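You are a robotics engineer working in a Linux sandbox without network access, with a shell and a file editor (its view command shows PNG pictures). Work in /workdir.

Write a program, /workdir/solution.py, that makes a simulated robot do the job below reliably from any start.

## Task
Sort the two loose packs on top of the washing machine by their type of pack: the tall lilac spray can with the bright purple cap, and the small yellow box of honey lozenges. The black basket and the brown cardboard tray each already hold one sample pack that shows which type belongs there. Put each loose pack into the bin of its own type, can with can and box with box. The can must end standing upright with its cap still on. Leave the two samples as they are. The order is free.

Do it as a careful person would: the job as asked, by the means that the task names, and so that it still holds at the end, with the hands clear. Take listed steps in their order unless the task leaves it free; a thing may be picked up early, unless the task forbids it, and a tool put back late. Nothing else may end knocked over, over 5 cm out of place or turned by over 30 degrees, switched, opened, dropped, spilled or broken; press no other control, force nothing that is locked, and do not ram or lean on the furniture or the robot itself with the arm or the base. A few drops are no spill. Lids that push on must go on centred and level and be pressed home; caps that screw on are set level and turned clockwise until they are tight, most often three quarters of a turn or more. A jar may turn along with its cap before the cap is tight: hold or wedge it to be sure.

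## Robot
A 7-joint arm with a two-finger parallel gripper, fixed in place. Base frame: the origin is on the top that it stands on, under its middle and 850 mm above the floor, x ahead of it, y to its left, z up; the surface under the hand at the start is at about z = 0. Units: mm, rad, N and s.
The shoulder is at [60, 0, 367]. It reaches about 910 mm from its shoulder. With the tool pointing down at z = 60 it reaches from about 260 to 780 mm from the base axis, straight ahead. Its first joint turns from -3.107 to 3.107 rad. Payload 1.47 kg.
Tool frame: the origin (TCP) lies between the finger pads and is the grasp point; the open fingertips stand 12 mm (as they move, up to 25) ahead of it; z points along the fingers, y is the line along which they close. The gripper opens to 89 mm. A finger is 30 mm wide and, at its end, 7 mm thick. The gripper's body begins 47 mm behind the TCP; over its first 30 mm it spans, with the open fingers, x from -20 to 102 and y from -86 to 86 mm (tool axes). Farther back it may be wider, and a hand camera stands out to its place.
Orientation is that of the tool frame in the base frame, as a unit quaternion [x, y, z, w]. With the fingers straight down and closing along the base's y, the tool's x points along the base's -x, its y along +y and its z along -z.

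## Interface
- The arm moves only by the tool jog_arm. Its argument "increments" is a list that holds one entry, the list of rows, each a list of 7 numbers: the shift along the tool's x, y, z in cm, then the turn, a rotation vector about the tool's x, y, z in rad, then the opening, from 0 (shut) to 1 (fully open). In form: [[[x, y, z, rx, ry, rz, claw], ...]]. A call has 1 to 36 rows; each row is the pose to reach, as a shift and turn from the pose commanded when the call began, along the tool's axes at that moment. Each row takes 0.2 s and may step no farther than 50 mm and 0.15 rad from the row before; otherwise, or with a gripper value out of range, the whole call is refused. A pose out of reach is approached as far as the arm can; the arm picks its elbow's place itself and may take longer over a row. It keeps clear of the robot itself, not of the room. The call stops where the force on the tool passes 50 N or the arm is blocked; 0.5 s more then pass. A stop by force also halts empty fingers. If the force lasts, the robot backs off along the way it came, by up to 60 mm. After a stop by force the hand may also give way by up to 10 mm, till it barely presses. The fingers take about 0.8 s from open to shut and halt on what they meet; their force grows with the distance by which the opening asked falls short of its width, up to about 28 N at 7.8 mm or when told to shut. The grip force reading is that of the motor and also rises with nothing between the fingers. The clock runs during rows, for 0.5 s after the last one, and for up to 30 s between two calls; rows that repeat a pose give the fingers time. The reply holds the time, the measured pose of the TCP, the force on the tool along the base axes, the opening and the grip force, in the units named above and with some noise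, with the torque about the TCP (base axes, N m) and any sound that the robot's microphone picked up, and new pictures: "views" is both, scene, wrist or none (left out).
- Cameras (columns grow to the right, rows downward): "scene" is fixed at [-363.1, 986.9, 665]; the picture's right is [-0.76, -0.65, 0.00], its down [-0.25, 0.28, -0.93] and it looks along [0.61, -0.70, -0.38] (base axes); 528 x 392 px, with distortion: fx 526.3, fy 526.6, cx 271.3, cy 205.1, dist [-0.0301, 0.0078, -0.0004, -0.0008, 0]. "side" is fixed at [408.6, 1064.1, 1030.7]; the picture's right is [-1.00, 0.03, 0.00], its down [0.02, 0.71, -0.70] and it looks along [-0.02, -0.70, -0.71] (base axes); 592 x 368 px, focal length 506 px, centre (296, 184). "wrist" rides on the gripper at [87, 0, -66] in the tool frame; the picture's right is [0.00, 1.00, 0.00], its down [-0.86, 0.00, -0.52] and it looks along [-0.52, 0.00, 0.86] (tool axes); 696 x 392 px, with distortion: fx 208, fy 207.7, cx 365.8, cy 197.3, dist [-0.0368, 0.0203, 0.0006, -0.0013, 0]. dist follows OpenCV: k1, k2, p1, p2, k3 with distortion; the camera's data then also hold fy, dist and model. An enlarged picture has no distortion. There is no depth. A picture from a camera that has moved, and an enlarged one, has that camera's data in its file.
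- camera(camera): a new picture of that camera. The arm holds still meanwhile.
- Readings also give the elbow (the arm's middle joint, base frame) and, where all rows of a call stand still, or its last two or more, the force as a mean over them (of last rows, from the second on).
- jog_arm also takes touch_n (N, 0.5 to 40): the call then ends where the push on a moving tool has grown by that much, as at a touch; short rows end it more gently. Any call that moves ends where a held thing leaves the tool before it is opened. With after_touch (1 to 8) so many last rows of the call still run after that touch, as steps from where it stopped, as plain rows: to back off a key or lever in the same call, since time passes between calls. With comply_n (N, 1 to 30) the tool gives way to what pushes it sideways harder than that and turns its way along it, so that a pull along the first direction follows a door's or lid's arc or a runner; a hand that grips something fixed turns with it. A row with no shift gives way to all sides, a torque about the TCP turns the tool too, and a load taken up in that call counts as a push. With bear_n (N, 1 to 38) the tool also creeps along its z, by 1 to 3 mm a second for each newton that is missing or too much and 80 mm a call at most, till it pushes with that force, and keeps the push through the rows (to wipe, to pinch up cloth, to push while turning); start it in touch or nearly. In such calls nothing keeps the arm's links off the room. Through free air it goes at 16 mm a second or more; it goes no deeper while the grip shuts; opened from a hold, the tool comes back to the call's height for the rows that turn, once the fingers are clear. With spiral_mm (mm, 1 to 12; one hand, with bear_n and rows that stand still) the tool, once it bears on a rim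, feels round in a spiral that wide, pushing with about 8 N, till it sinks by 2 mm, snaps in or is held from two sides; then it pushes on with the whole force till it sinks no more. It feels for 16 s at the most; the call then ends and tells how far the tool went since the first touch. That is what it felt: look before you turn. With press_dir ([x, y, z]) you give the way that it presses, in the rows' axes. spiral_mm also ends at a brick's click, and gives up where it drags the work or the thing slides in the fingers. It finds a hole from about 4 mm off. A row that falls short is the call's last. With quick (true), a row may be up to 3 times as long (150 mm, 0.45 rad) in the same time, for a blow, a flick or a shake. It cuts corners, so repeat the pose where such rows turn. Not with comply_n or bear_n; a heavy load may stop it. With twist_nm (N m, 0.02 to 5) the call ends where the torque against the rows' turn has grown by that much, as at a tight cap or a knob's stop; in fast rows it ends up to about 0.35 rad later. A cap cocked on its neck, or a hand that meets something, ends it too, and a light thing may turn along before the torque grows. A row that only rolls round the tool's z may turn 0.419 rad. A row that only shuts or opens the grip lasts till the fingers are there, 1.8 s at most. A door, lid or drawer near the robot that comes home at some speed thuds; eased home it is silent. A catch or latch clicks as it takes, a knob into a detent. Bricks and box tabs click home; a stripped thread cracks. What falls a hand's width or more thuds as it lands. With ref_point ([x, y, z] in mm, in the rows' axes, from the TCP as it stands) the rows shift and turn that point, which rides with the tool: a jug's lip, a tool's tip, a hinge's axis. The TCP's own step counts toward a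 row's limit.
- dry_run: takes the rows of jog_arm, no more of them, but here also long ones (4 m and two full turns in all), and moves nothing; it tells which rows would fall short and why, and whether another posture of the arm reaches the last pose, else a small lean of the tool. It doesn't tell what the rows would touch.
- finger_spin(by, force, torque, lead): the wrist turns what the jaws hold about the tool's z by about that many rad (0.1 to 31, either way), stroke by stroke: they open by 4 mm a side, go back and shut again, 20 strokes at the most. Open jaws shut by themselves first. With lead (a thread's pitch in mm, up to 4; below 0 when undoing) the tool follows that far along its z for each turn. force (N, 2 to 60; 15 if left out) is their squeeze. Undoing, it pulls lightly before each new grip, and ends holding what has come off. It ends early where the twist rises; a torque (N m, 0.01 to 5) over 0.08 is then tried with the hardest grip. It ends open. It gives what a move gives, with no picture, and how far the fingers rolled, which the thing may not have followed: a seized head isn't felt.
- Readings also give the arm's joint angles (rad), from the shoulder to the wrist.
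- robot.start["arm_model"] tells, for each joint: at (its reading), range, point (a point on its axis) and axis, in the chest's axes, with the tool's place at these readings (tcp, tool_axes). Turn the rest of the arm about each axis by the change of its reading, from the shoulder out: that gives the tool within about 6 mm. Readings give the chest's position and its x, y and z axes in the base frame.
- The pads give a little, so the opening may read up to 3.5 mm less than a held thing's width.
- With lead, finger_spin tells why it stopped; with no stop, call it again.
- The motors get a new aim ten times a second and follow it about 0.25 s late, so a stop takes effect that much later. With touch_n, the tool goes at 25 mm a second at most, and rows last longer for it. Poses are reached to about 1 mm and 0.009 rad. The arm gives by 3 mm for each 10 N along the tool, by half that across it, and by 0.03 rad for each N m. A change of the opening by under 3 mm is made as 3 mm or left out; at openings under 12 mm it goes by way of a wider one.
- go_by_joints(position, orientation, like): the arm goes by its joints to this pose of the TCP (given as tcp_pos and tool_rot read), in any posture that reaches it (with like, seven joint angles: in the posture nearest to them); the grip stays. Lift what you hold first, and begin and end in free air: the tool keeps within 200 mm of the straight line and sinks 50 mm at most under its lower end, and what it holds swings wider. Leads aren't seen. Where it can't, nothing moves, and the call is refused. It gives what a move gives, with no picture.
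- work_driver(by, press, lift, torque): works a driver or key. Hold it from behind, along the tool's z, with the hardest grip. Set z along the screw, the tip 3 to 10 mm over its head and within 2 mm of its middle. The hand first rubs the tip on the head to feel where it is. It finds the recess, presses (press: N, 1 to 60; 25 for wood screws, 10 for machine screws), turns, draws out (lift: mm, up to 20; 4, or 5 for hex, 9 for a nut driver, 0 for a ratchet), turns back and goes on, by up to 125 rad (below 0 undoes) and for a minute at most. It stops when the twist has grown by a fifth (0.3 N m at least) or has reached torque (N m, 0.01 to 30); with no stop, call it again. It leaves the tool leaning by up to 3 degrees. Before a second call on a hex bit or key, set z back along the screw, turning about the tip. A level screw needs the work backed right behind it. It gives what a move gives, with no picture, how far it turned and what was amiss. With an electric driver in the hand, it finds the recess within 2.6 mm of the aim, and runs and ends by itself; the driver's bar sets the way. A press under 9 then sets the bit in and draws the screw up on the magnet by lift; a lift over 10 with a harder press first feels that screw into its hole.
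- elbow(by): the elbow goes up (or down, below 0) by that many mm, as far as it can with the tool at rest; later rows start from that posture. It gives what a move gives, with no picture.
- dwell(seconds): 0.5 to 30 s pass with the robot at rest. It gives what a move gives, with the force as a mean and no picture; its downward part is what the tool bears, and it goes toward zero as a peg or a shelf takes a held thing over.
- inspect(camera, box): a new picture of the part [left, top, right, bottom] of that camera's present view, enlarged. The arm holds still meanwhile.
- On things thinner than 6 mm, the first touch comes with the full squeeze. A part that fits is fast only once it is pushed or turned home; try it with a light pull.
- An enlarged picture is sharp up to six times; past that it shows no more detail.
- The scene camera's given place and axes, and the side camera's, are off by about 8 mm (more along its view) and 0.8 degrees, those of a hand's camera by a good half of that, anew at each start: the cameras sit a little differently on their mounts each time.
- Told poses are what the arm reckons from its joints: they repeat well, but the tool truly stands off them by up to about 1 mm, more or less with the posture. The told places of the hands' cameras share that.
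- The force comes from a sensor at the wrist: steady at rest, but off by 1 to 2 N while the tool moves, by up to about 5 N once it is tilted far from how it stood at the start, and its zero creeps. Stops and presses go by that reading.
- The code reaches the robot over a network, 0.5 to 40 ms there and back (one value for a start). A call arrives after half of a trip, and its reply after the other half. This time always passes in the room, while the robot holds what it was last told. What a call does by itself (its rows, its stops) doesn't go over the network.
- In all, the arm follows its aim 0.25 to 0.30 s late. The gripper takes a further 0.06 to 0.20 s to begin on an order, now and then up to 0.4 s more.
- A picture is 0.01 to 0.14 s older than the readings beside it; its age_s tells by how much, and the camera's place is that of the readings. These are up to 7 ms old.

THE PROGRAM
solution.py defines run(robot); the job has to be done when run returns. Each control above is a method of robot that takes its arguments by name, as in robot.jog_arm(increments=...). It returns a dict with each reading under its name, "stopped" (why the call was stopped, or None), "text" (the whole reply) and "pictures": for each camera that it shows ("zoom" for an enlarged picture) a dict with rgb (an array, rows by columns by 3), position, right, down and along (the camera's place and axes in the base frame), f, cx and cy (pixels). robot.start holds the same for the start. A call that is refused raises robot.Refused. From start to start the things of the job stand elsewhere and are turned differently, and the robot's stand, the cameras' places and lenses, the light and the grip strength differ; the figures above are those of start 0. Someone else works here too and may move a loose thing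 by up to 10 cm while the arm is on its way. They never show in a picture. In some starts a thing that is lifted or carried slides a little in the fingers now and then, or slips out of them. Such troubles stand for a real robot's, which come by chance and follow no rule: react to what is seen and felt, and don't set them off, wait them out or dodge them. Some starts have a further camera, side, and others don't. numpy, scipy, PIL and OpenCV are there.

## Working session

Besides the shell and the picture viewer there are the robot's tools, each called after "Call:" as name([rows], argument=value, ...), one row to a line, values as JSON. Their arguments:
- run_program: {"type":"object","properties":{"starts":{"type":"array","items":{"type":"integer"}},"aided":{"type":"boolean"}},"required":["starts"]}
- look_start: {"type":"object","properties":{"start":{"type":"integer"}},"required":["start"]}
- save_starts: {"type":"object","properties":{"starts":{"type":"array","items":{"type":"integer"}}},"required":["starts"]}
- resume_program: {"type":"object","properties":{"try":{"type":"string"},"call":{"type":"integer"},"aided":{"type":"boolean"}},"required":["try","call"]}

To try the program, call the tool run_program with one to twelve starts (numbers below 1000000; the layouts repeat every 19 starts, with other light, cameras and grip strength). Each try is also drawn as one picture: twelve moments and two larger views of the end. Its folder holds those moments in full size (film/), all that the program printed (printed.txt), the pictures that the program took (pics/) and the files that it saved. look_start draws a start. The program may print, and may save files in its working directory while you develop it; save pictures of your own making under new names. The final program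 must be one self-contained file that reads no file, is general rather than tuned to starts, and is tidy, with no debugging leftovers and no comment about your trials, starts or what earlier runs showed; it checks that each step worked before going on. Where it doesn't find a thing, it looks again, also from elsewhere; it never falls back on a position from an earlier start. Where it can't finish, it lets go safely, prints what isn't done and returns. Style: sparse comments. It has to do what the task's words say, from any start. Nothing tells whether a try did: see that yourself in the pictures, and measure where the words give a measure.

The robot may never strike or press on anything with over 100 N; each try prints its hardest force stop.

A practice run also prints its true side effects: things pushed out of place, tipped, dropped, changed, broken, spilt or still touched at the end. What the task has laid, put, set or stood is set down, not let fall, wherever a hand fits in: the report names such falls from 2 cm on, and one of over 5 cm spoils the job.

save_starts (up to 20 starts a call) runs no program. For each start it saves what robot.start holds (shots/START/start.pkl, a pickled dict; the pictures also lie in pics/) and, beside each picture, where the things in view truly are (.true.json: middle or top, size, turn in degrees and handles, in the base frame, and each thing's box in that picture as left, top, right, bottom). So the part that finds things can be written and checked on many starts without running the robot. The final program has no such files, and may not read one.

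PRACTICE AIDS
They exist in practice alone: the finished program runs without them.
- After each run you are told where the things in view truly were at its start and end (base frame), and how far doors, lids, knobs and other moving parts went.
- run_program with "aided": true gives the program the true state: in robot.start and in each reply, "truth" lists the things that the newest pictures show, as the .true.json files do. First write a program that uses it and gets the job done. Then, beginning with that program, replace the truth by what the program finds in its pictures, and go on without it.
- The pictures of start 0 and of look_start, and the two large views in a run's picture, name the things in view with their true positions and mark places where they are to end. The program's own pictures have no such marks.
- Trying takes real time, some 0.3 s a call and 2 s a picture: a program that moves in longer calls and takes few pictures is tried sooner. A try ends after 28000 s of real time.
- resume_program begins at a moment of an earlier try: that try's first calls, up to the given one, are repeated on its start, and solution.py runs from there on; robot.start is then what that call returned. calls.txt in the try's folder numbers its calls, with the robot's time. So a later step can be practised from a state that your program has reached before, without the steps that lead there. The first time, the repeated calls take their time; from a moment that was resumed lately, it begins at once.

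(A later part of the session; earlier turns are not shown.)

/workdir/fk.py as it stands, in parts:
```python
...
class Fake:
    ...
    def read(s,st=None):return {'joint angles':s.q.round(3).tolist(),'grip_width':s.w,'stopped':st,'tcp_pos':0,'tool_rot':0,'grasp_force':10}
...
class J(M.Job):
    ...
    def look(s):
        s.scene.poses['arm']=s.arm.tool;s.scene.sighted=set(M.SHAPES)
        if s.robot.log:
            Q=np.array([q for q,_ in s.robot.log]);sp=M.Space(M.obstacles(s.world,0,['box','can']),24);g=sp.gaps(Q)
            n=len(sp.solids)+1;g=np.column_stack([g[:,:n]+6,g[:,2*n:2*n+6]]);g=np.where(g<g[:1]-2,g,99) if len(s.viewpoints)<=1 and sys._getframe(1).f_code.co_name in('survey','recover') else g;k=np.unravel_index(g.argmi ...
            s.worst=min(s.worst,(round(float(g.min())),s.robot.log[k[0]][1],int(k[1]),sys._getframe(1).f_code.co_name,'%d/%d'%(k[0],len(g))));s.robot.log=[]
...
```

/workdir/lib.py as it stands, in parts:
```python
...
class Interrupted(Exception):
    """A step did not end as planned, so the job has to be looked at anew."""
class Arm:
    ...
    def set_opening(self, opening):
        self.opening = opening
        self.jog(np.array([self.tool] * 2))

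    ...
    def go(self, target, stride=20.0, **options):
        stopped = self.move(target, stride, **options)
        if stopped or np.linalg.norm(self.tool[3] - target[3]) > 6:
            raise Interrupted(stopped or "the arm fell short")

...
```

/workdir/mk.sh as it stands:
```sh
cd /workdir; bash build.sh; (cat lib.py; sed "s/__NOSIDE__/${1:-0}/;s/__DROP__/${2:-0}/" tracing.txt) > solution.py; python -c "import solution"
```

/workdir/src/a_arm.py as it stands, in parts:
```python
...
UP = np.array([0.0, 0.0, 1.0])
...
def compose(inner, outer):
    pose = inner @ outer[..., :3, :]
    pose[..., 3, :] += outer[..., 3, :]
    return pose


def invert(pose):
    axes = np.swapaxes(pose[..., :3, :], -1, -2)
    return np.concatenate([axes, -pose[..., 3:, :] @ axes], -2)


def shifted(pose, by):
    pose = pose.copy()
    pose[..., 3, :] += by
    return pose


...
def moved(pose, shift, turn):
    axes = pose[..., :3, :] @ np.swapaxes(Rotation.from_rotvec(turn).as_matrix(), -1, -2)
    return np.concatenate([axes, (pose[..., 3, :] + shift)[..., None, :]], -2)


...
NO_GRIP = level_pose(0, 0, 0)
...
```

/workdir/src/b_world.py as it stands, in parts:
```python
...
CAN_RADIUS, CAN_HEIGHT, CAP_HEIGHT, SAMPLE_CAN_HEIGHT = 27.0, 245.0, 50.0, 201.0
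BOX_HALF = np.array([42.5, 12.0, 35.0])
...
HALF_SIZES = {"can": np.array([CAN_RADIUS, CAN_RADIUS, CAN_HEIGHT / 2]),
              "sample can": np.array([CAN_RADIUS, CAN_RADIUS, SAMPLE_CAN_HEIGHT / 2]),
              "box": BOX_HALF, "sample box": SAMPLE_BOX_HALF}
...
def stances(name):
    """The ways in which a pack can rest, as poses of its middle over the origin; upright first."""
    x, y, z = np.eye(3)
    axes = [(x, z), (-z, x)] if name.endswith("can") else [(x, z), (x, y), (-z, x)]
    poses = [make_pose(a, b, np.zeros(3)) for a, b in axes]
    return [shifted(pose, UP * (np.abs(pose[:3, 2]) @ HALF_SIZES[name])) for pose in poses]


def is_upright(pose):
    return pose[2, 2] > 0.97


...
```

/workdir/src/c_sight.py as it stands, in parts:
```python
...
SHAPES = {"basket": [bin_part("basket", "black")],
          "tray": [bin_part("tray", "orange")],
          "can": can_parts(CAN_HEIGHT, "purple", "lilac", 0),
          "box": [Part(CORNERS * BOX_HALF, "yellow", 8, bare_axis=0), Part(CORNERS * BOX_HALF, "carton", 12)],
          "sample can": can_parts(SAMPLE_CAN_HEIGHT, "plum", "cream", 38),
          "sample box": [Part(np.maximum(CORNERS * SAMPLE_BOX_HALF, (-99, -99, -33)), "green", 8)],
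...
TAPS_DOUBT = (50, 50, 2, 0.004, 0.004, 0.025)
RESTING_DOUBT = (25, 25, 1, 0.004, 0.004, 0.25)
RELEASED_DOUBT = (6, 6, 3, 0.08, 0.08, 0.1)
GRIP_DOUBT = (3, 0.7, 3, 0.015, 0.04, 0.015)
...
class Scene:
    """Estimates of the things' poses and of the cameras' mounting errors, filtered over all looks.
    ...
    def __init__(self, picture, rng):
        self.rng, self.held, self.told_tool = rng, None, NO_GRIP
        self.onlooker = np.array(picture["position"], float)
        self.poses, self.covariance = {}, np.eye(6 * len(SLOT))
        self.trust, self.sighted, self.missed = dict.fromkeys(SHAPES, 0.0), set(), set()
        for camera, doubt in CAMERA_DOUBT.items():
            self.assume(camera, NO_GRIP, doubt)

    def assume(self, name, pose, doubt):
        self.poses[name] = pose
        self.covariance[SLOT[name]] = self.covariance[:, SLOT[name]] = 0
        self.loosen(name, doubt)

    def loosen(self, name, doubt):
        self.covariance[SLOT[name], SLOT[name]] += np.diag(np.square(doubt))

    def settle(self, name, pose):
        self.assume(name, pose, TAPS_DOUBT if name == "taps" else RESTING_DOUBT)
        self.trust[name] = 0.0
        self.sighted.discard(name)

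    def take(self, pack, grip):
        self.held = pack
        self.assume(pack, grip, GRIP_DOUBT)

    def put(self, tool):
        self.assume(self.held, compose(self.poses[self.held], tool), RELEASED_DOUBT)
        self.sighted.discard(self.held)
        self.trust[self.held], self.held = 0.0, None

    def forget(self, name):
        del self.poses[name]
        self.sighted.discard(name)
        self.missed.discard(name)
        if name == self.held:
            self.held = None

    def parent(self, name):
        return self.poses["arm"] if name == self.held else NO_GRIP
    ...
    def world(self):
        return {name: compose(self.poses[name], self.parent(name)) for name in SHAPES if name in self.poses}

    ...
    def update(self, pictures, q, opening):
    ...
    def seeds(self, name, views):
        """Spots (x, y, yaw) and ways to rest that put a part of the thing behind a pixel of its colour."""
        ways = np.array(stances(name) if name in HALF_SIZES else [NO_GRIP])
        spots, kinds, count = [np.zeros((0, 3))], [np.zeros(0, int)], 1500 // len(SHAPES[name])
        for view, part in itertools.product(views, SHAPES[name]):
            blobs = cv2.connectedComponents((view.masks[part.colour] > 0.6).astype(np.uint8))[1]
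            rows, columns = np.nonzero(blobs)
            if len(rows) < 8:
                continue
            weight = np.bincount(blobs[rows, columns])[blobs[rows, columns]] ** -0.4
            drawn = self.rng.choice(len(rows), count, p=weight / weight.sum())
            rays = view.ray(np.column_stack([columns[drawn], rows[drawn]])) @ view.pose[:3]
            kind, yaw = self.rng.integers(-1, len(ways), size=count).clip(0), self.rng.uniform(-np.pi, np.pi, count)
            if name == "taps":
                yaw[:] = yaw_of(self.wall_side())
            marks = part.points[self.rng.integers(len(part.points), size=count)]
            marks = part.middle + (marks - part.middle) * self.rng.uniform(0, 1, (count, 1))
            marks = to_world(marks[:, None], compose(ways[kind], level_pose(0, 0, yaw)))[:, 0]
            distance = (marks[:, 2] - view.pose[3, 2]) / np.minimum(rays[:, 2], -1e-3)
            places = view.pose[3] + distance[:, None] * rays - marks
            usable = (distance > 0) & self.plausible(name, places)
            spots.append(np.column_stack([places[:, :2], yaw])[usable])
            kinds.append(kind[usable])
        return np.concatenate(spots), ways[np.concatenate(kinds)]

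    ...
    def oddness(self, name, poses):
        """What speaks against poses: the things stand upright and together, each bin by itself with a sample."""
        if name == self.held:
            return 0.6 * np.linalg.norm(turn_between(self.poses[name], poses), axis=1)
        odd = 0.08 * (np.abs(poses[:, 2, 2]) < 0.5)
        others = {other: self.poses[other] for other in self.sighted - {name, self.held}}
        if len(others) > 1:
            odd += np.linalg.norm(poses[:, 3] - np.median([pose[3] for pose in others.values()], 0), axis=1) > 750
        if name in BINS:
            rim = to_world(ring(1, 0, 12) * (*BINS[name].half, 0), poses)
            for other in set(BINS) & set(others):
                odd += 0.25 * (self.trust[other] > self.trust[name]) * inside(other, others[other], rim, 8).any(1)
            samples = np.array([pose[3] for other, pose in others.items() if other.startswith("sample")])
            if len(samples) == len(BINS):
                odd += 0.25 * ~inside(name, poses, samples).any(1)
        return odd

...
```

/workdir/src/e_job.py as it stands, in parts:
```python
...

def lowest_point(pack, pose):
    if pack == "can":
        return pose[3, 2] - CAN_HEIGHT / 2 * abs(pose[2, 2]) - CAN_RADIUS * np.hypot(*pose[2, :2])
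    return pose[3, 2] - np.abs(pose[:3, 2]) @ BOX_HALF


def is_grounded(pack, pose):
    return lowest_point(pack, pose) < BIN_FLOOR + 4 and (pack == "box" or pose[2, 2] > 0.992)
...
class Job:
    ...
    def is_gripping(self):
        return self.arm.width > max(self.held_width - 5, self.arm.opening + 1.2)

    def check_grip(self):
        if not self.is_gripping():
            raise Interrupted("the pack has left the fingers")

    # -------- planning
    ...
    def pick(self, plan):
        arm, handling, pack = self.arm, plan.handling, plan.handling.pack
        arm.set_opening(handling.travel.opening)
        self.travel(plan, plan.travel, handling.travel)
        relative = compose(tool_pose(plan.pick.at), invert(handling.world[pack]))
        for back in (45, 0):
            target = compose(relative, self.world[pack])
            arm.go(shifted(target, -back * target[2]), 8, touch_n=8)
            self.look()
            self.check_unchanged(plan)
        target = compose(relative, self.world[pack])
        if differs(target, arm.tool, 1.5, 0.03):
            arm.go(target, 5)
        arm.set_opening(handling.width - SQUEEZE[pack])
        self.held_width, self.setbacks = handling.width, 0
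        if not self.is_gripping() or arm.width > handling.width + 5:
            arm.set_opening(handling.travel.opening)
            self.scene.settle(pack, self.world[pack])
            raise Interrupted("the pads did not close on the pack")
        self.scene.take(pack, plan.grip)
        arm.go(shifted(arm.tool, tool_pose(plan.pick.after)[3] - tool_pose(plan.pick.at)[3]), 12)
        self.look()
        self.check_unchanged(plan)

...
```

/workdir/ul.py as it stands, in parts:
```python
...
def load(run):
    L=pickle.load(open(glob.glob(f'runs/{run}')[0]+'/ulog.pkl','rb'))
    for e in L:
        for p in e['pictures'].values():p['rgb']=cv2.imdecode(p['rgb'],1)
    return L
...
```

```bash
cd /workdir && cat rp.py; cat ev.py; cat ul.py; cat tr.sh; ls runs | tail -40; cat runs/022_start83/trace.txt
```

```text
# replay the logged looks of an unaided run through the present Scene
from ul import *
import os,time
np.set_printoptions(suppress=True,precision=2,linewidth=190)
def replay(run,upto=999,noside=False,keep=()):
    L=load(run);sc=Scene(L[0]['pictures']['scene'],np.random.default_rng(0));out=[]
    for i,e in enumerate(L[:upto]):
        if e['held'] and not sc.held:sc.take(e['held'],e['before'][e['held']])
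        if sc.held and not e['held']:
            if sc.held in e['before']:sc.put(tool_pose(L[i-1]['q']) if 0 else compose(invert(L[i-1]['poses'][sc.held]),e['before'][sc.held]))
            else:sc.forget(sc.held)
        before=dict(sc.poses)
        V=sc.update({k:v for k,v in e['pictures'].items() if not(noside and k=='side')},e['q'],e['width'])
        ch=['%s%.0f'%(n,np.linalg.norm(sc.poses[n][3]-before[n][3])) if n in before else '+'+n for n in SHAPES if n in sc.poses and i and (n not in before or np.linalg.norm(sc.poses[n][3]-before[n][3])>5)]
        g=''
        if sc.held:
            p=sc.poses[sc.held];g='%s %s rot %.2f | was %s'%(sc.held,p[3].round(1),np.linalg.norm(turn_between(g0,p)) if L[i-1]['held'] else np.linalg.norm(turn_between(g0:=e['before'][sc.held],p)),e['poses'][sc.held][3].round(0))
        if ch or sc.missed or (g and not os.environ.get('Q')):print(i,e['tag'],*ch,*(['MISSED',*sc.missed] if sc.missed else []),g,flush=True)
        if i in keep:out.append((i,V,sc.world))
    return sc,out
if __name__=='__main__':
    for r in sys.argv[1:]:
        for d in sorted(glob.glob('runs/'+r)):
            if os.path.exists(d+'/ulog.pkl'):print('==',d);replay(d[5:],noside=bool(os.environ.get('NOSIDE')))
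# replay first looks (no side camera) and compare with the truth of the layout
from ul import *
import os,json,re,pickle
np.set_printoptions(suppress=True,precision=0,linewidth=190)
def truth_of(run):
    L=pickle.load(open(f'runs/{run}/ulog.pkl','rb'))
    if 'side' in L[0]['pictures']:
        e=next(e for e in L if e['tag'] in('pick',))
        return e['world']
for d in sys.argv[2:]:
  for dd in sorted(glob.glob('runs/'+d)):
    if not os.path.exists(dd+'/ulog.pkl'):continue
    run=dd[5:];L=load(run)
    try:T=truth_of(run)
    except StopIteration:continue
    if T is None:
        T=dict(next(e for e in L if e['tag']=='pick')['world'])
        if run.endswith('67'):T['tray']=level_pose(186,155,0)
    sc=Scene(L[0]['pictures']['scene'],np.random.default_rng(int(os.environ.get('SEED',0))));out=[]
    for i,e in enumerate(L):
        if e['held']:break
        sc.update({k:v for k,v in e['pictures'].items() if not(sys.argv[1]=='1' and k=='side')},e['q'],e['width'])
        w=sc.world
        bad=['%s%s%.0f'%(n,'!' if n in sc.sighted else '',np.linalg.norm(w[n][3,:2]-T[n][3,:2])) if n in w else '-'+n for n in T if n not in w or np.linalg.norm(w[n][3,:2]-T[n][3,:2])>(30 if i==0 else 12)]
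        if bad:out.append('%d%s:%s'%(i,e['tag'][0],','.join(bad)))
    print(run,' | '.join(out),flush=True)
from vis import *
import pickle,glob,sys
def load(run):
    L=pickle.load(open(glob.glob(f'runs/{run}')[0]+'/ulog.pkl','rb'))
    for e in L:
        for p in e['pictures'].values():p['rgb']=cv2.imdecode(p['rgb'],1)
    return L
def view(e,cam):
    v=View(cam,e['pictures'][cam]);sc=Scene(e['pictures']['scene'],None);sc.poses=e['poses'];sc.told_tool=tool_pose(e['q']);sc.aim([v]);v.add_robot(e['q'],e['width'])
    for n,p in e['world'].items():v.add_thing(n,p)
    return v
if __name__=='__main__':
    ims=[]
    for a in sys.argv[1:]:
        run,i,cams=a.split(':');e=load(run)[int(i)]
        ims+=[overlay(view(e,c),e['world'],1,f"{run[-3:]} {i} {e['tag']}") for k,c in(('c','scene'),('s','side'),('w','wrist')) if k in cams and c in e['pictures']]
    cv2.imwrite('m1.png',dev.grid(ims,3,500,330) if len(ims)>4 else dev.grid(ims,2,600,360))
# brief trace
for r in "$@"; do for d in runs/$r; do echo "== $d"; grep -v -E "^look [0-9]+ (travel|pick|place|touch_down) tcp \[[^]]*\] w [0-9.]+ missed unsighted( [a-z ]*)?(grip.*)?$" $d/trace.txt | grep -v -E "^  jog .*\] $" | cut -c1-${W:-170}; done; done
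014_start53
014_start54
015_start51
016_start51
016_start53
016_start54
017_start55
017_start57
017_start58
017_start60
017_start61
017_start62
017_start63
018_start58
019_start58
020_start64
020_start65
020_start66
020_start67
020_start68
020_start69
021_start70
021_start71
021_start72
021_start73
021_start74
021_start76
021_start77
021_start79
021_start80
021_start81
021_start82
021_start83
022_start80
022_start81
022_start83
023_start81
024_start81
025_start81
026_start81
look 0 _i tcp [439. 303. 293.] w 88.8 missed unsighted 
look 1 survey tcp [412. 285. 441.] w 88.8 missed unsighted 
plan box basket 7s cost 4925 (755 2234)
  jog t 26.3 [411.6 285.3 441.9] aim [411.6 285.4 441. ] w 50.0 0.1 f [-0.4, 0.2, -0.1] 
look 2 travel tcp [377. 154. 246.] w 50.0 missed unsighted 
look 3 travel tcp [309. 107. 153.] w 50.0 missed unsighted 
look 4 pick tcp [302.  98. 102.] w 50.0 missed unsighted 
look 5 pick tcp [299.  92.  60.] w 50.0 missed unsighted 
  jog t 57.2 [298.5  92.2  60. ] aim [298.7  91.8  59.8] w 23.6 6.6 f [-0.5, 0.3, 0.3] 
look 6 pick tcp [298.  92. 105.] w 23.6 missed unsighted grip [-1.7  0.1 22.7] [ 0.14 -0.01 -0.99]
look 7 travel tcp [444.   6. 203.] w 23.6 box8 missed unsighted grip [-7.2 -0.3 28.8] [ 0.12 -0.   -0.99]
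look 8 travel tcp [547.  28. 207.] w 23.6 missed unsighted grip [-5.1  1.2 31.5] [ 0.11 -0.   -0.99]
look 9 place tcp [549.  27.  93.] w 23.6 missed unsighted grip [-4.5  1.8 31.4] [ 0.11  0.   -0.99]
  jog t 102.4 [549.3  27.   70.6] aim [548.6  27.2  57.5] w 23.6 6.6 f [-0.4, 0.1, -0.8] stopped in row 17: the force on the tool changed by as much 
look 10 touch_down tcp [549.  27.  71.] w 23.6 missed unsighted grip [-4.3  2.2 30.7] [ 0.12  0.   -0.99]
  jog t 106.3 [549.1  26.6  70.4] aim [549.3  27.   70.6] w 35.2 0.0 f [-0.2, 0.3, -0.1] 
look 11 place tcp [549.  29. 162.] w 35.2 missed unsighted 
plan can tray 6s cost 1747 (274 203)
  jog t 119.8 [548.4  28.3 162.2] aim [548.7  28.7 162.3] w 88.8 0.1 f [-0.4, 0.1, -0.3] 
look 12 travel tcp [562. 358. 302.] w 88.8 missed unsighted 
look 13 travel tcp [357. 434. 228.] w 88.8 missed unsighted 
look 14 travel tcp [314. 346. 171.] w 88.8 missed unsighted 
look 15 pick tcp [362. 335. 163.] w 88.8 missed unsighted 
look 16 pick tcp [405. 326. 154.] w 88.8 missed unsighted 
  jog t 153.2 [404.6 325.5 153.8] aim [405.  325.9 153.9] w 54.0 19.2 f [0.5, 0.7, -0.2] 
look 17 pick tcp [404. 326. 214.] w 54.0 missed unsighted grip [-28.9   0.4  11.1] [ 0.98  0.01 -0.18]
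  jog t 160.1 [440.7 309.4 226. ] aim [579.  253.8 234.2] w 54.4 0.0 f [0.5, 0.8, 0.0] stopped in row 3: the force on the tool changed by as much a heard: thud
!! stopped in row 3: the force on the tool changed by as much as was asked; the commanded pose now lies on the row's line, as far along as the tool got ['place', 'travel', '_fol', 'follow']
look 18 recover tcp [441. 309. 226.] w 54.4 can5 missed can unsighted grip [-26.2   0.3  15.7] [ 0.98  0.01 -0.19]
plan can tray 3s cost 419 (0 181)
look 19 travel tcp [556. 240. 232.] w 44.8 can12 missed can unsighted grip [-37.8   0.6  18.3] [ 0.98  0.01 -0.18]
!! the pack has left the fingers ['place', 'travel', 'check_unchanged', 'check_grip']
look 20 recover tcp [557. 240. 233.] w 44.8 +can missed unsighted can 
look 21 survey tcp [558. 189. 323.] w 45.2 missed unsighted can 
look 22 survey tcp [422. 370. 302.] w 44.8 missed unsighted can 
look 23 survey tcp [377. 213. 302.] w 45.2 missed unsighted can 
look 24 survey tcp [432.  32. 306.] w 44.8 missed unsighted can 
plan can tray 21s cost 20539 (19281 129)
  jog t 238.4 [431.1  31.2 304.9] aim [431.6  32.2 305.7] w 88.8 0.2 f [0.6, 0.0, 0.2] 
look 25 travel tcp [549. 165. 221.] w 88.8 missed unsighted can 
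look 26 travel tcp [563. 238. 131.] w 88.8 missed unsighted can 
look 27 pick tcp [563. 240.  83.] w 88.8 missed unsighted can 
  jog t 257.8 [560.8 237.6  40.1] aim [561.2 239.2  36. ] w 88.8 0.1 f [0.6, -0.2, 1.8] stopped in row 6: the force on the tool changed by as much a
!! stopped in row 6: the force on the tool changed by as much as was asked; the commanded pose now lies on the row's line, as far along as the tool got ['pick', 'go']
look 28 recover tcp [561. 238.  40.] w 88.8 missed unsighted can 
look 29 survey tcp [647. 286. 301.] w 88.8 missed unsighted can 
look 30 survey tcp [506. 420. 309.] w 88.8 missed unsighted 
plan can tray 21s cost 22123 (21129 138)
  jog t 299.5 [505.6 420.6 309.5] aim [506.1 420.1 309. ] w 88.8 0.1 f [0.5, 0.4, -0.2] 
look 31 travel tcp [487. 280. 187.] w 88.8 missed unsighted 
look 32 travel tcp [574. 225. 131.] w 88.8 missed unsighted 
look 33 pick tcp [567. 230.  82.] w 88.8 missed unsighted 
  jog t 325.2 [562.2 231.4  48.5] aim [561.3 232.5  37.1] w 88.8 0.0 f [-0.5, 1.1, 2.4] stopped in row 6: the force on the tool changed by as much a
!! stopped in row 6: the force on the tool changed by as much as was asked; the commanded pose now lies on the row's line, as far along as the tool got ['pick', 'go']
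look 34 recover tcp [562. 231.  48.] w 88.8 missed unsighted 
plan can tray 25s cost 20744 (20156 148)
  jog t 355.9 [581.2 216.  116.4] aim [581.6 216.8 116.8] w 88.8 0.1 f [0.5, 0.4, 0.1] 
look 35 travel tcp [571. 223. 131.] w 88.8 missed unsighted 
look 36 pick tcp [564. 226.  83.] w 88.8 missed unsighted 
  jog t 367.0 [560.4 230.4  48.2] aim [558.6 230.1  37.4] w 88.8 0.1 f [-0.2, 0.7, 2.2] stopped in row 6: the force on the tool changed by as much a
!! stopped in row 6: the force on the tool changed by as much as was asked; the commanded pose now lies on the row's line, as far along as the tool got ['pick', 'go']
look 37 recover tcp [560. 230.  48.] w 88.8 missed unsighted 
plan can tray 22s cost 21290 (20695 151)
  jog t 394.6 [568.  219.5 114. ] aim [568.2 220.  114.8] w 88.8 0.1 f [0.3, 0.0, 0.0] 
look 38 travel tcp [568. 221. 133.] w 88.8 missed unsighted 
look 39 pick tcp [561. 225.  82.] w 88.8 missed unsighted 
  jog t 406.6 [559.3 227.6  48.9] aim [555.9 227.4  37.7] w 88.8 0.0 f [-0.5, 0.2, 2.1] stopped in row 6: the force on the tool changed by as much a
!! stopped in row 6: the force on the tool changed by as much as was asked; the commanded pose now lies on the row's line, as far along as the tool got ['pick', 'go']
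look 40 recover tcp [559. 228.  49.] w 88.8 missed unsighted 
plan can tray 23s cost 20912 (20326 132)
  jog t 435.0 [562.2 216.8 115. ] aim [562.4 217.3 115.7] w 88.8 0.1 f [0.4, 0.4, 0.4] 
look 41 travel tcp [565. 219. 133.] w 88.8 missed unsighted 
look 42 pick tcp [560. 222.  84.] w 88.8 missed unsighted 
  jog t 447.4 [555.7 225.7  48. ] aim [554.  225.2  38.2] w 88.8 0.0 f [-0.8, 1.1, 1.7] stopped in row 6: the force on the tool changed by as much a
!! stopped in row 6: the force on the tool changed by as much as was asked; the commanded pose now lies on the row's line, as far along as the tool got ['pick', 'go']
look 43 recover tcp [556. 226.  48.] w 88.8 missed unsighted 
plan can tray 25s cost 21051 (20396 210)
  jog t 478.1 [561.5 211.1 120.5] aim [561.  210.3 120. ] w 88.8 0.1 f [0.0, 0.5, 0.4] 
look 44 travel tcp [562. 215. 132.] w 88.8 missed unsighted 
look 45 pick tcp [558. 220.  84.] w 88.8 missed unsighted 
  jog t 489.8 [553.4 223.8  48.3] aim [551.5 223.   38.8] w 88.8 0.2 f [-0.6, 0.6, 2.1] stopped in row 6: the force on the tool changed by as much a
!! stopped in row 6: the force on the tool changed by as much as was asked; the commanded pose now lies on the row's line, as far along as the tool got ['pick', 'go']
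look 46 recover tcp [553. 224.  48.] w 88.8 missed unsighted 
plan can tray 23s cost 21100 (20529 124)
  jog t 518.1 [559.  211.  116.8] aim [559.  211.  116.8] w 88.8 0.0 f [0.2, 0.4, 0.1] 
look 47 travel tcp [560. 215. 133.] w 88.8 missed unsighted 
look 48 pick tcp [554. 218.  84.] w 88.8 missed unsighted 
  jog t 529.5 [551.6 220.8  47.8] aim [549.8 220.8  39. ] w 88.8 0.0 f [-0.4, 0.7, 1.8] stopped in row 6: the force on the tool changed by as much a
!! stopped in row 6: the force on the tool changed by as much as was asked; the commanded pose now lies on the row's line, as far along as the tool got ['pick', 'go']
look 49 recover tcp [552. 221.  48.] w 88.8 missed unsighted 
plan can tray 23s cost 20549 (19965 132)
  jog t 558.4 [555.7 210.2 121.3] aim [555.9 210.7 122. ] w 88.8 0.1 f [-0.1, 0.3, 0.0] 
look 50 travel tcp [558. 212. 134.] w 88.8 missed unsighted 
look 51 pick tcp [552. 216.  84.] w 88.8 missed unsighted 
  jog t 569.5 [550.1 218.7  48.1] aim [547.6 218.9  39.4] w 88.8 0.0 f [0.0, 0.4, 1.7] stopped in row 6: the force on the tool changed by as much a
!! stopped in row 6: the force on the tool changed by as much as was asked; the commanded pose now lies on the row's line, as far along as the tool got ['pick', 'go']
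look 52 recover tcp [550. 219.  48.] w 88.8 missed unsighted 
plan can tray 20s cost 20362 (19782 150)
  jog t 594.4 [557.5 209.6 119.6] aim [556.5 209.9 119.1] w 88.8 0.1 f [0.6, 0.6, 0.4] 
look 53 travel tcp [554. 211. 133.] w 88.8 missed unsighted 
look 54 pick tcp [553. 215.  85.] w 88.8 missed unsighted 
  jog t 604.9 [547.4 216.6  48.4] aim [546.1 217.4  39.8] w 88.8 0.1 f [-0.3, 0.9, 1.7] stopped in row 6: the force on the tool changed by as much a
!! stopped in row 6: the force on the tool changed by as much as was asked; the commanded pose now lies on the row's line, as far along as the tool got ['pick', 'go']
look 55 recover tcp [547. 217.  48.] w 88.8 missed unsighted 
plan can tray 18s cost 19875 (19253 152)
  jog t 628.1 [549.1 210.2 118.4] aim [548.9 210.1 119.2] w 88.8 0.0 f [0.2, 0.4, 0.2] 
look 56 travel tcp [553. 209. 135.] w 88.8 missed unsighted 
look 57 pick tcp [548. 214.  85.] w 88.8 missed unsighted 
  jog t 639.0 [545.5 216.8  43.9] aim [544.3 216.4  40.4] w 88.8 0.1 f [-0.5, 0.4, 1.7] stopped in row 6: the force on the tool changed by as much a
!! stopped in row 6: the force on the tool changed by as much as was asked; the commanded pose now lies on the row's line, as far along as the tool got ['pick', 'go']
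look 58 recover tcp [545. 217.  44.] w 88.8 missed unsighted 
plan can tray 18s cost 19157 (18578 137)
  jog t 662.0 [549.5 208.3 119.8] aim [550.2 207.8 120.8] w 88.8 0.2 f [0.1, 0.1, -0.2] 
look 59 travel tcp [553. 209. 136.] w 88.8 missed unsighted 
look 60 pick tcp [547. 213.  85.] w 88.8 missed unsighted 
  jog t 672.9 [545.9 215.9  47.5] aim [544.2 215.8  40.8] w 88.8 0.1 f [0.9, -0.2, 1.6] stopped in row 6: the force on the tool changed by as much a
!! stopped in row 6: the force on the tool changed by as much as was asked; the commanded pose now lies on the row's line, as far along as the tool got ['pick', 'go']
look 61 recover tcp [546. 216.  47.] w 88.8 missed unsighted 
plan can tray 18s cost 18491 (17897 121)
  jog t 696.1 [553.5 205.9 124.9] aim [552.9 205.1 124.8] w 88.8 0.1 f [0.1, 0.4, 0.3] 
look 62 travel tcp [552. 208. 135.] w 88.8 missed unsighted 
look 63 pick tcp [547. 213.  86.] w 88.8 missed unsighted 
  jog t 707.6 [544.2 214.5  47. ] aim [543.3 214.9  41.3] w 88.8 0.0 f [0.8, -0.2, 1.9] stopped in row 6: the force on the tool changed by as much a
!! stopped in row 6: the force on the tool changed by as much as was asked; the commanded pose now lies on the row's line, as far along as the tool got ['pick', 'go']
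look 64 recover tcp [544. 214.  47.] w 88.8 missed unsighted 
plan can tray 22s cost 18054 (17400 135)
  jog t 734.7 [549.9 206.7 126.5] aim [549.7 206.8 126.3] w 88.8 0.0 f [0.2, 0.5, -0.3] 
look 65 travel tcp [551. 208. 136.] w 88.8 missed unsighted 
look 66 pick tcp [547. 211.  85.] w 88.8 missed unsighted 
look 67 pick tcp [543. 216.  43.] w 88.8 missed unsighted 
  jog t 751.2 [543.9 213.3  43.3] aim [543.2 214.8  43.1] w 58.8 24.0 f [0.1, 2.1, 4.0] 
look 68 pick tcp [544. 213. 182.] w 53.2 can12 missed unsighted grip [-36.7   0.5  19.8] [ 0.95  0.04 -0.32]
!! the pack has slid in the fingers ['pick', 'check_unchanged']
look 69 recover tcp [544. 213. 182.] w 53.2 can22 missed unsighted grip [-21.5   0.1  35.7] [ 0.75  0.01 -0.66]
plan can tray 5s cost 402 (0 133)
look 70 travel tcp [676. 193. 221.] w 53.2 missed unsighted grip [-22.5   0.2  37.1] [ 0.75  0.01 -0.67]
look 71 place tcp [676. 194. 189.] w 53.2 missed unsighted grip [-22.7   0.9  38. ] [ 0.75  0.01 -0.67]
  jog t 788.0 [676.3 195.6 170.2] aim [675.8 195.4 155. ] w 53.2 18.5 f [0.3, 1.4, -2.2] stopped in row 16: the force on the tool changed by as much 
look 72 touch_down tcp [676. 196. 170.] w 53.2 missed unsighted grip [-22.7   1.2  37.8] [ 0.75  0.   -0.67]
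  jog t 792.4 [676.  195.1 170.3] aim [676.3 195.6 170.2] w 56.8 0.1 f [0.2, 1.3, 0.4] 
  jog t 795.0 [676.2 195.1 164.9] aim [676.3 196.  164.5] w 82.0 0.2 f [0.4, 1.1, -0.1] 
look 73 place tcp [637. 253. 226.] w 82.0 missed unsighted 
look 74 survey tcp [603. 327. 419.] w 82.0 missed unsighted 
```

```bash
cd /workdir && rm -rf src.bak5 && cp -r src src.bak5 && python - <<'E'
import re
def sub(f,a,b,n=1):
    s=open(f).read();assert s.count(a)>=1,(f,a);assert n!=1 or s.count(a)==1,(f,a,s.count(a));open(f,'w').write(s.replace(a,b))
# lowest_point moves to the world section, vectorised
sub('src/e_job.py','''def lowest_point(pack, pose):
    if pack == "can":
        return pose[3, 2] - CAN_HEIGHT / 2 * abs(pose[2, 2]) - CAN_RADIUS * np.hypot(*pose[2, :2])
    return pose[3, 2] - np.abs(pose[:3, 2]) @ BOX_HALF


''','')
sub('src/b_world.py','''def is_upright(pose):
    return pose[2, 2] > 0.97
''','''def leanings(pack):
    """Ways in which a fallen pack may be propped on something."""
    turns = [sign * angle * axis for sign in (-1, 1) for angle in (0.14, 0.27, 0.5, 0.8) for axis in np.eye(3)[:2]]
    poses = [moved(pose, 0, turn) for pose in stances(pack) for turn in turns]
    return [shifted(pose, -lowest_point(pack, pose) * UP) for pose in poses if is_leaning(pose)]


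def lowest_point(pack, pose):
    if pack == "can":
        return pose[3, 2] - CAN_HEIGHT / 2 * abs(pose[2, 2]) - CAN_RADIUS * np.hypot(*pose[2, :2])
    return pose[3, 2] - np.abs(pose[:3, 2]) @ BOX_HALF


def is_leaning(pose):
    return np.abs(pose[..., :3, 2]).max(-1) < 0.995


def is_upright(pose):
    return pose[2, 2] > 0.97
''')
sub('src/c_sight.py','''RELEASED_DOUBT =''','''LEANING_DOUBT = (0, 0, 12, 0.15, 0.15, 0)
RELEASED_DOUBT =''')
sub('src/c_sight.py','''        self.trust, self.sighted, self.missed = dict.fromkeys(SHAPES, 0.0), set(), set()
''','''        self.trust = dict.fromkeys(SHAPES, 0.0)
        self.sighted, self.missed, self.dropped = set(), set(), set()
''')
sub('src/c_sight.py','''        self.assume(name, pose, TAPS_DOUBT if name == "taps" else RESTING_DOUBT)
        self.trust[name] = 0.0
        self.sighted.discard(name)
''','''        self.assume(name, pose, TAPS_DOUBT if name == "taps" else RESTING_DOUBT)
        if name in self.dropped and is_leaning(pose):
            self.loosen(name, LEANING_DOUBT)
        self.trust[name] = 0.0
        self.sighted.discard(name)

    def question(self, pack):
        """The hand has not met the pack where it was thought to be."""
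        self.settle(pack, self.poses[pack])
        if pack in self.dropped:
            self.loosen(pack, LEANING_DOUBT)
''')
sub('src/c_sight.py','''        self.sighted.discard(self.held)
        self.trust[self.held], self.held = 0.0, None

    def forget(self, name):
        del self.poses[name]
        self.sighted.discard(name)
        self.missed.discard(name)
        if name == self.held:
            self.held = None
''','''        self.sighted.discard(self.held)
        self.dropped.discard(self.held)
        self.trust[self.held], self.held = 0.0, None

    def drop(self):
        del self.poses[self.held]
        self.sighted.discard(self.held)
        self.missed.discard(self.held)
        self.dropped.add(self.held)
        self.held = None
''')
sub('src/c_sight.py','''        ways = np.array(stances(name) if name in HALF_SIZES else [NO_GRIP])
        spots, kinds, count = [np.zeros((0, 3))], [np.zeros(0, int)], 1500 // len(SHAPES[name])
''','''        ways, count = stances(name) if name in HALF_SIZES else [NO_GRIP], 1500 // len(SHAPES[name])
        if name in self.dropped:
            ways, count = 10 * ways + leanings(name), 2 * count
        ways, spots, kinds = np.array(ways), [np.zeros((0, 3))], [np.zeros(0, int)]
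''')
sub('src/c_sight.py','''        odd = 0.08 * (np.abs(poses[:, 2, 2]) < 0.5)
''','''        odd = np.where(is_leaning(poses) & (name in self.dropped), 0.14, 0.08 * (np.abs(poses[:, 2, 2]) < 0.5))
''')
sub('rp.py','sc.forget(sc.held)','(sc.drop() if hasattr(sc,"drop") else sc.forget(sc.held))')
sub('src/e_job.py','''            if not self.is_gripping():
                self.scene.forget(pack)
''','''            self.arm.set_opening(self.arm.opening)
            if not self.is_gripping():
                self.scene.drop()
''')
sub('src/e_job.py','''            self.scene.settle(pack, self.world[pack])
            raise Interrupted("the pads did not close on the pack")''','''            self.scene.question(pack)
            raise Interrupted("the pads did not close on the pack")''')
sub('src/e_job.py','''            arm.go(shifted(target, -back * target[2]), 8, touch_n=8)
            self.look()
''','''            try:
                arm.go(shifted(target, -back * target[2]), 8, touch_n=8)
            except Interrupted:
                self.scene.question(pack)
                raise
            self.look()
''')
sub('tracing.txt','''def _swv(a,posture):
    q0=a.q
    try:return _sw(a,posture)''','''def _swv(a,posture,*x):
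    q0=a.q
    try:return _sw(a,posture,*x)''')
E
grep -n "forget" src/*.py fk.py tracing.txt *.py | grep -v "^lib\|^solution" ; bash build.sh
cat > rl.py <<'E'
# replay and print the pose of a dropped pack after each look
from ul import *
import os
np.set_printoptions(suppress=True,precision=2,linewidth=190)
def replay(run,noside=False,most=7):
    L=load(run);sc=Scene(L[0]['pictures']['scene'],np.random.default_rng(int(os.environ.get('SEED',0))));n=0
    last=max([i for i,e in enumerate(L) if i and L[i-1]['held'] and not e['held'] and L[i-1]['held'] not in e['before']],default=-1)
    if last<0:return
    print('==',run)
    for i,e in enumerate(L[:last+most]):
        if e['held'] and not sc.held:sc.take(e['held'],e['before'][e['held']])
        if sc.held and not e['held']:
            if sc.held in e['before']:sc.put(compose(invert(L[i-1]['poses'][sc.held]),e['before'][sc.held]))
            else:sc.drop();n=0
        if sc.held and e['tag'] in('travel','place') :continue
        if not sc.dropped and e['tag']=='travel':continue
        sc.update({k:v for k,v in e['pictures'].items() if not(noside and k=='side')},e['q'],e['width'])
        for p in sc.dropped-{sc.held}:
            n+=1
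            if n>most:continue
            w=sc.world.get(p);o=e['world'].get(p)
            print(i,e['tag'],p,'-' if w is None else '%s up %s low %.0f'%(w[3].round(),w[:3,2],lowest_point(p,w)),'S'*(p in sc.sighted),'| was','-' if o is None else '%s %s'%(o[3].round(),o[:3,2]),flush=True)
for r in sys.argv[1:]:
    for d in sorted(glob.glob('runs/'+r)):
        if os.path.exists(d+'/ulog.pkl'):replay(d[5:],bool(os.environ.get('NOSIDE')))
E
export OMP_NUM_THREADS=1 OPENBLAS_NUM_THREADS=1; time python rl.py 022_start83; NOSIDE=1 python rl.py 022_start83
```

```text
rp.py:11:            else:(sc.drop() if hasattr(sc,"drop") else sc.forget(sc.held))
== 022_start83
20 recover can [551. 269.  50.] up [-0.98 -0.07  0.18] low 1 S | was [539. 251.  28.] [-1.  0.  0.]
21 survey can [551. 269.  50.] up [-0.98 -0.1   0.18] low 1 S | was [540. 253.  29.] [-1.    0.    0.01]
22 survey can [551. 269.  50.] up [-0.98 -0.09  0.18] low 1 S | was [540. 254.  29.] [-1.    0.    0.01]
23 survey can [551. 268.  49.] up [-0.98 -0.12  0.18] low 0 S | was [540. 254.  30.] [-1.    0.    0.01]
24 survey can [551. 269.  49.] up [-0.98 -0.12  0.18] low 0 S | was [541. 254.  30.] [-1.    0.    0.01]
25 travel can [551. 269.  49.] up [-0.98 -0.12  0.19] low -0 S | was [541. 254.  30.] [-1.    0.    0.02]
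26 travel can [551. 269.  49.] up [-0.98 -0.12  0.19] low -0 S | was [541. 254.  30.] [-1.    0.    0.02]
== 022_start83
20 recover can [551. 269.  50.] up [-0.98  0.09  0.18] low 1 S | was [539. 251.  28.] [-1.  0.  0.]
21 survey can [551. 269.  50.] up [-0.98  0.12  0.18] low 1 S | was [540. 253.  29.] [-1.    0.    0.01]
22 survey can [551. 269.  50.] up [-0.97  0.16  0.18] low 1 S | was [540. 254.  29.] [-1.    0.    0.01]
23 survey can [551. 269.  49.] up [-0.97  0.15  0.18] low 0 S | was [540. 254.  30.] [-1.    0.    0.01]
24 survey can [551. 269.  49.] up [-0.97  0.16  0.19] low 0 S | was [541. 254.  30.] [-1.    0.    0.01]
25 travel can [551. 269.  49.] up [-0.97  0.18  0.19] low -0 S | was [541. 254.  30.] [-1.    0.    0.02]
26 travel can [551. 269.  49.] up [-0.97  0.18  0.19] low -0 S | was [541. 254.  30.] [-1.    0.    0.02]
real	0m53.937s
user	0m52.808s
sys	0m1.228s
```

```bash
cd /workdir && export OMP_NUM_THREADS=1 OPENBLAS_NUM_THREADS=1; sed -i 's/most=7/most=4/' rl.py; (timeout 560 python rl.py '013*' '014*' '015*' > r1.txt 2>&1 &  NOSIDE=1 timeout 560 python rl.py '016*' '017*' '018*' '019*' '020*' '022_start8[01]' > r2.txt 2>&1; wait); cat r1.txt r2.txt | cut -c1-140
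```

```text
== 013_start45
24 recover box [493. 235.  11.] up [ 0. -1.  0.] low -1 S | was [493. 236.  11.] [ 0. -1.  0.]
25 travel box [493. 235.  11.] up [ 0. -1.  0.] low -1 S | was [493. 235.  11.] [ 0. -1.  0.]
26 travel box [493. 235.  11.] up [ 0. -1.  0.] low -1 S | was [493. 235.  11.] [ 0. -1.  0.]
27 pick box [493. 235.  11.] up [ 0. -1.  0.] low -1 S | was [493. 235.  11.] [ 0. -1.  0.]
39 recover box [555. 251.  12.] up [ 0. -1. -0.] low -0 S | was [555. 251.  12.] [ 0. -1. -0.]
40 travel box [555. 251.  12.] up [-0. -1. -0.] low -0 S | was [555. 251.  12.] [-0. -1. -0.]
41 travel box [555. 251.  12.] up [ 0. -1. -0.] low -0 S | was [555. 251.  12.] [ 0. -1. -0.]
42 pick box [554. 252.  12.] up [ 0. -1. -0.] low 0 S | was [554. 252.  12.] [ 0. -1. -0.]
45 recover box [448. 363.  12.] up [ 0. -1. -0.] low 0 S | was [448. 363.  12.] [-0. -1.  0.]
46 travel box [448. 363.  12.] up [ 0. -1. -0.] low -0 S | was [448. 363.  12.] [-0. -1.  0.]
47 pick box [448. 362.  12.] up [ 0. -1. -0.] low -0 S | was [448. 362.  12.] [-0. -1.  0.]
48 pick box [448. 363.  12.] up [ 0. -1. -0.] low 0 S | was [448. 363.  12.] [-0. -1. -0.]
56 recover box [578. 308.  12.] up [-0. -1.  0.] low -0 S | was [578. 308.  12.] [ 0. -1. -0.]
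57 travel box [578. 308.  12.] up [-0. -1.  0.] low -0 S | was [577. 308.  12.] [ 0. -1. -0.]
58 pick box [577. 308.  12.] up [-0. -1.  0.] low -0 S | was [577. 308.  12.] [ 0. -1. -0.]
59 pick box [577. 308.  12.] up [-0. -1.  0.] low -0 S | was [577. 308.  12.] [ 0. -1. -0.]
== 014_start49
9 recover box [219. 172.  35.] up [-0.  0.  1.] low -0 S | was [219. 172.  35.] [ 0. -0.  1.]
10 travel box [219. 172.  35.] up [-0.  0.  1.] low -0 S | was [219. 172.  35.] [ 0. -0.  1.]
11 pick box [219. 173.  35.] up [-0.  0.  1.] low 0 S | was [219. 173.  35.] [ 0. -0.  1.]
12 pick box [219. 173.  35.] up [-0.  0.  1.] low 0 S | was [219. 173.  35.] [ 0. -0.  1.]
24 recover can [419. 453.  27.] up [-1. -0.  0.] low -0 S | was [419. 453.  27.] [-1. -0.  0.]
25 drag can [420. 453.  27.] up [-1. -0.  0.] low -1 S | was [420. 453.  26.] [-1. -0.  0.]
26 drag can [315. 406.  27.] up [-1.  0.  0.] low -1 S | was [315. 406.  26.] [-1. -0.  0.]
27 drag can [315. 406.  26.] up [-1. -0.  0.] low -1 S | was [315. 406.  26.] [-1.   -0.    0.01]
== 014_start50
7 recover box [334. 153.  12.] up [ 0. -1.  0.] low -0 S | was [334. 153.  12.] [ 0. -1.  0.]
8 travel box [334. 152.  12.] up [-0. -1.  0.] low -0 S | was [334. 152.  12.] [-0. -1.  0.]
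9 pick box [334. 152.  12.] up [-0. -1.  0.] low -0 S | was [334. 152.  12.] [ 0. -1.  0.]
10 pick box [334. 152.  12.] up [ 0. -1.  0.] low -0 S | was [334. 152.  12.] [ 0. -1.  0.]
12 recover can [548. 293. 123.] up [-0.    0.01  1.  ] low 0  | was [548. 293. 123.] [-0.   -0.01  1.  ]
12 recover box [334. 152.  12.] up [-0. -1.  0.] low -1 S | was [334. 152.  12.] [-0. -1.  0.]
13 survey can [546. 294. 123.] up [-0.  0.  1.] low 0 S | was [546. 294. 123.] [-0. -0.  1.]
13 survey box [334. 152.  12.] up [-0. -1.  0.] low -1 S | was [334. 152.  12.] [-0. -1.  0.]
== 014_start51
7 recover box [ 137. -235.   35.] up [-0. -0.  1.] low -0 S | was [ 137. -235.   35.] [-0. -0.  1.]
8 travel box [ 137. -234.   34.] up [-0. -0.  1.] low -1 S | was [ 137. -234.   34.] [-0. -0.  1.]
9 pick box [ 137. -234.   34.] up [-0.   -0.01  1.  ] low -1 S | was [ 137. -234.   34.] [-0.   -0.01  1.  ]
10 pick box [ 137. -234.   34.] up [-0.   -0.01  1.  ] low -1 S | was [ 137. -235.   34.] [-0.   -0.01  1.  ]
== 014_start53
11 recover box [360. 214.  47.] up [-1. -0. -0.] low 4 S | was -
12 survey box [361. 215.  47.] up [-1.  0. -0.] low 4 S | was -
13 survey box [360. 214.  47.] up [-1.  0. -0.] low 5 S | was -
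14 survey box [360. 214.  47.] up [-1.  0. -0.] low 4 S | was -
== 016_start51
7 recover box [ 175. -258.   35.] up [-0.  0.  1.] low 0 S | was [ 176. -258.   35.] [ 0. -0.  1.]
8 travel box [ 175. -257.   35.] up [-0.  0.  1.] low -0 S | was [ 176. -257.   35.] [ 0. -0.  1.]
9 pick box [ 175. -257.   35.] up [-0.  0.  1.] low -0 S | was [ 176. -257.   35.] [ 0. -0.  1.]
10 pick box [ 176. -257.   35.] up [-0. -0.  1.] low -0 S | was [ 176. -257.   35.] [ 0. -0.  1.]
== 016_start53
7 recover box [296. 375.  12.] up [-0. -1. -0.] low 0  | was [297. 375.  12.] [ 0. -1.  0.]
8 survey box [296. 375.  12.] up [-0. -1. -0.] low 0 S | was [297. 375.  12.] [ 0. -1.  0.]
9 travel box [296. 376.  12.] up [-0. -1. -0.] low 0 S | was [297. 375.  12.] [ 0. -1.  0.]
10 travel box [296. 375.  12.] up [-0. -1. -0.] low 0 S | was [297. 375.  12.] [ 0. -1.  0.]
31 recover box [214. 301.  42.] up [-1. -0.  0.] low -0 S | was [214. 301.  42.] [-1.  0. -0.]
32 travel box [214. 301.  43.] up [-1. -0.  0.] low -0 S | was [214. 301.  42.] [-1.  0. -0.]
33 pick box [214. 301.  43.] up [-1. -0.  0.] low -0 S | was [214. 301.  42.] [-1.  0. -0.]
34 pick box [214. 301.  43.] up [-1. -0.  0.] low 0 S | was [214. 301.  43.] [-1.  0. -0.]
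36 recover box [324. 313.  12.] up [ 0. -1. -0.] low -0 S | was [324. 313.  11.] [-0. -1.  0.]
37 drag box [324. 313.  11.] up [-0. -1. -0.] low -1 S | was [324. 313.  11.] [ 0. -1.  0.]
38 drag box [226. 373.  12.] up [ 0. -1.  0.] low -0 S | was [227. 373.  11.] [-0. -1.  0.]
39 travel box [226. 373.  12.] up [ 0. -1.  0.] low -0 S | was [227. 373.  11.] [-0. -1.  0.]
== 017_start61
29 recover box [ 167. -222.   34.] up [-0. -0.  1.] low -1 S | was [ 167. -222.   35.] [0. 0. 1.]
30 travel box [ 167. -222.   34.] up [-0. -0.  1.] low -1 S | was [ 167. -222.   35.] [0. 0. 1.]
31 pick box [ 167. -222.   34.] up [-0. -0.  1.] low -1 S | was [ 167. -222.   34.] [0. 0. 1.]
32 pick box [ 167. -222.   34.] up [-0. -0.  1.] low -1 S | was [ 167. -222.   35.] [0. 0. 1.]
== 020_start64
7 recover box [368.  79.  34.] up [-0.  0.  1.] low -2 S | was [368.  80.  34.] [ 0. -0.  1.]
8 travel box [369.  79.  34.] up [-0.  0.  1.] low -1 S | was [369.  80.  34.] [ 0. -0.  1.]
9 travel box [369.  78.  34.] up [-0.    0.01  1.  ] low -1 S | was [369.  79.  34.] [ 0.   -0.01  1.  ]
10 travel box [369.  79.  34.] up [-0.    0.01  1.  ] low -1 S | was [369.  80.  34.] [ 0.   -0.01  1.  ]
== 020_start67
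9 recover box [ 284. -216.   35.] up [ 0. -0.  1.] low -0 S | was [ 283. -216.   35.] [-0.  0.  1.]
10 travel box [ 284. -217.   35.] up [ 0. -0.  1.] low -0 S | was [ 283. -216.   35.] [-0.  0.  1.]
11 pick box [ 284. -217.   35.] up [ 0. -0.  1.] low -0 S | was [ 284. -217.   35.] [-0.  0.  1.]
12 pick box [ 284. -216.   35.] up [ 0. -0.  1.] low -0 S | was [ 283. -216.   35.] [-0.  0.  1.]
```

```bash
cd /workdir && grep -n "fallen\|question\|\.drop()" src/*.py && ls runs | tail -5
```

```text
src/b_world.py:52:    """Ways in which a fallen pack may be propped on something."""
src/c_sight.py:293:    def question(self, pack):
src/e_job.py:37:        self.held_width, self.setbacks, self.fallen = None, 0, dict.fromkeys(PACKS, False)
src/e_job.py:184:                self.scene.question(pack)
src/e_job.py:195:            self.scene.question(pack)
src/e_job.py:220:        self.fallen[pack] = False
src/e_job.py:272:            self.fallen[pack] = lowest_point(pack, compose(self.scene.poses[pack], self.arm.tool)) > HARMLESS_FALL
src/e_job.py:275:                self.scene.drop()
src/e_job.py:290:                and (self.fallen[pack] or not self.is_sorted(pack))]
src/e_job.py:311:            self.fallen[packs[0]] = False
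022_start83
023_start81
024_start81
025_start81
026_start81
```

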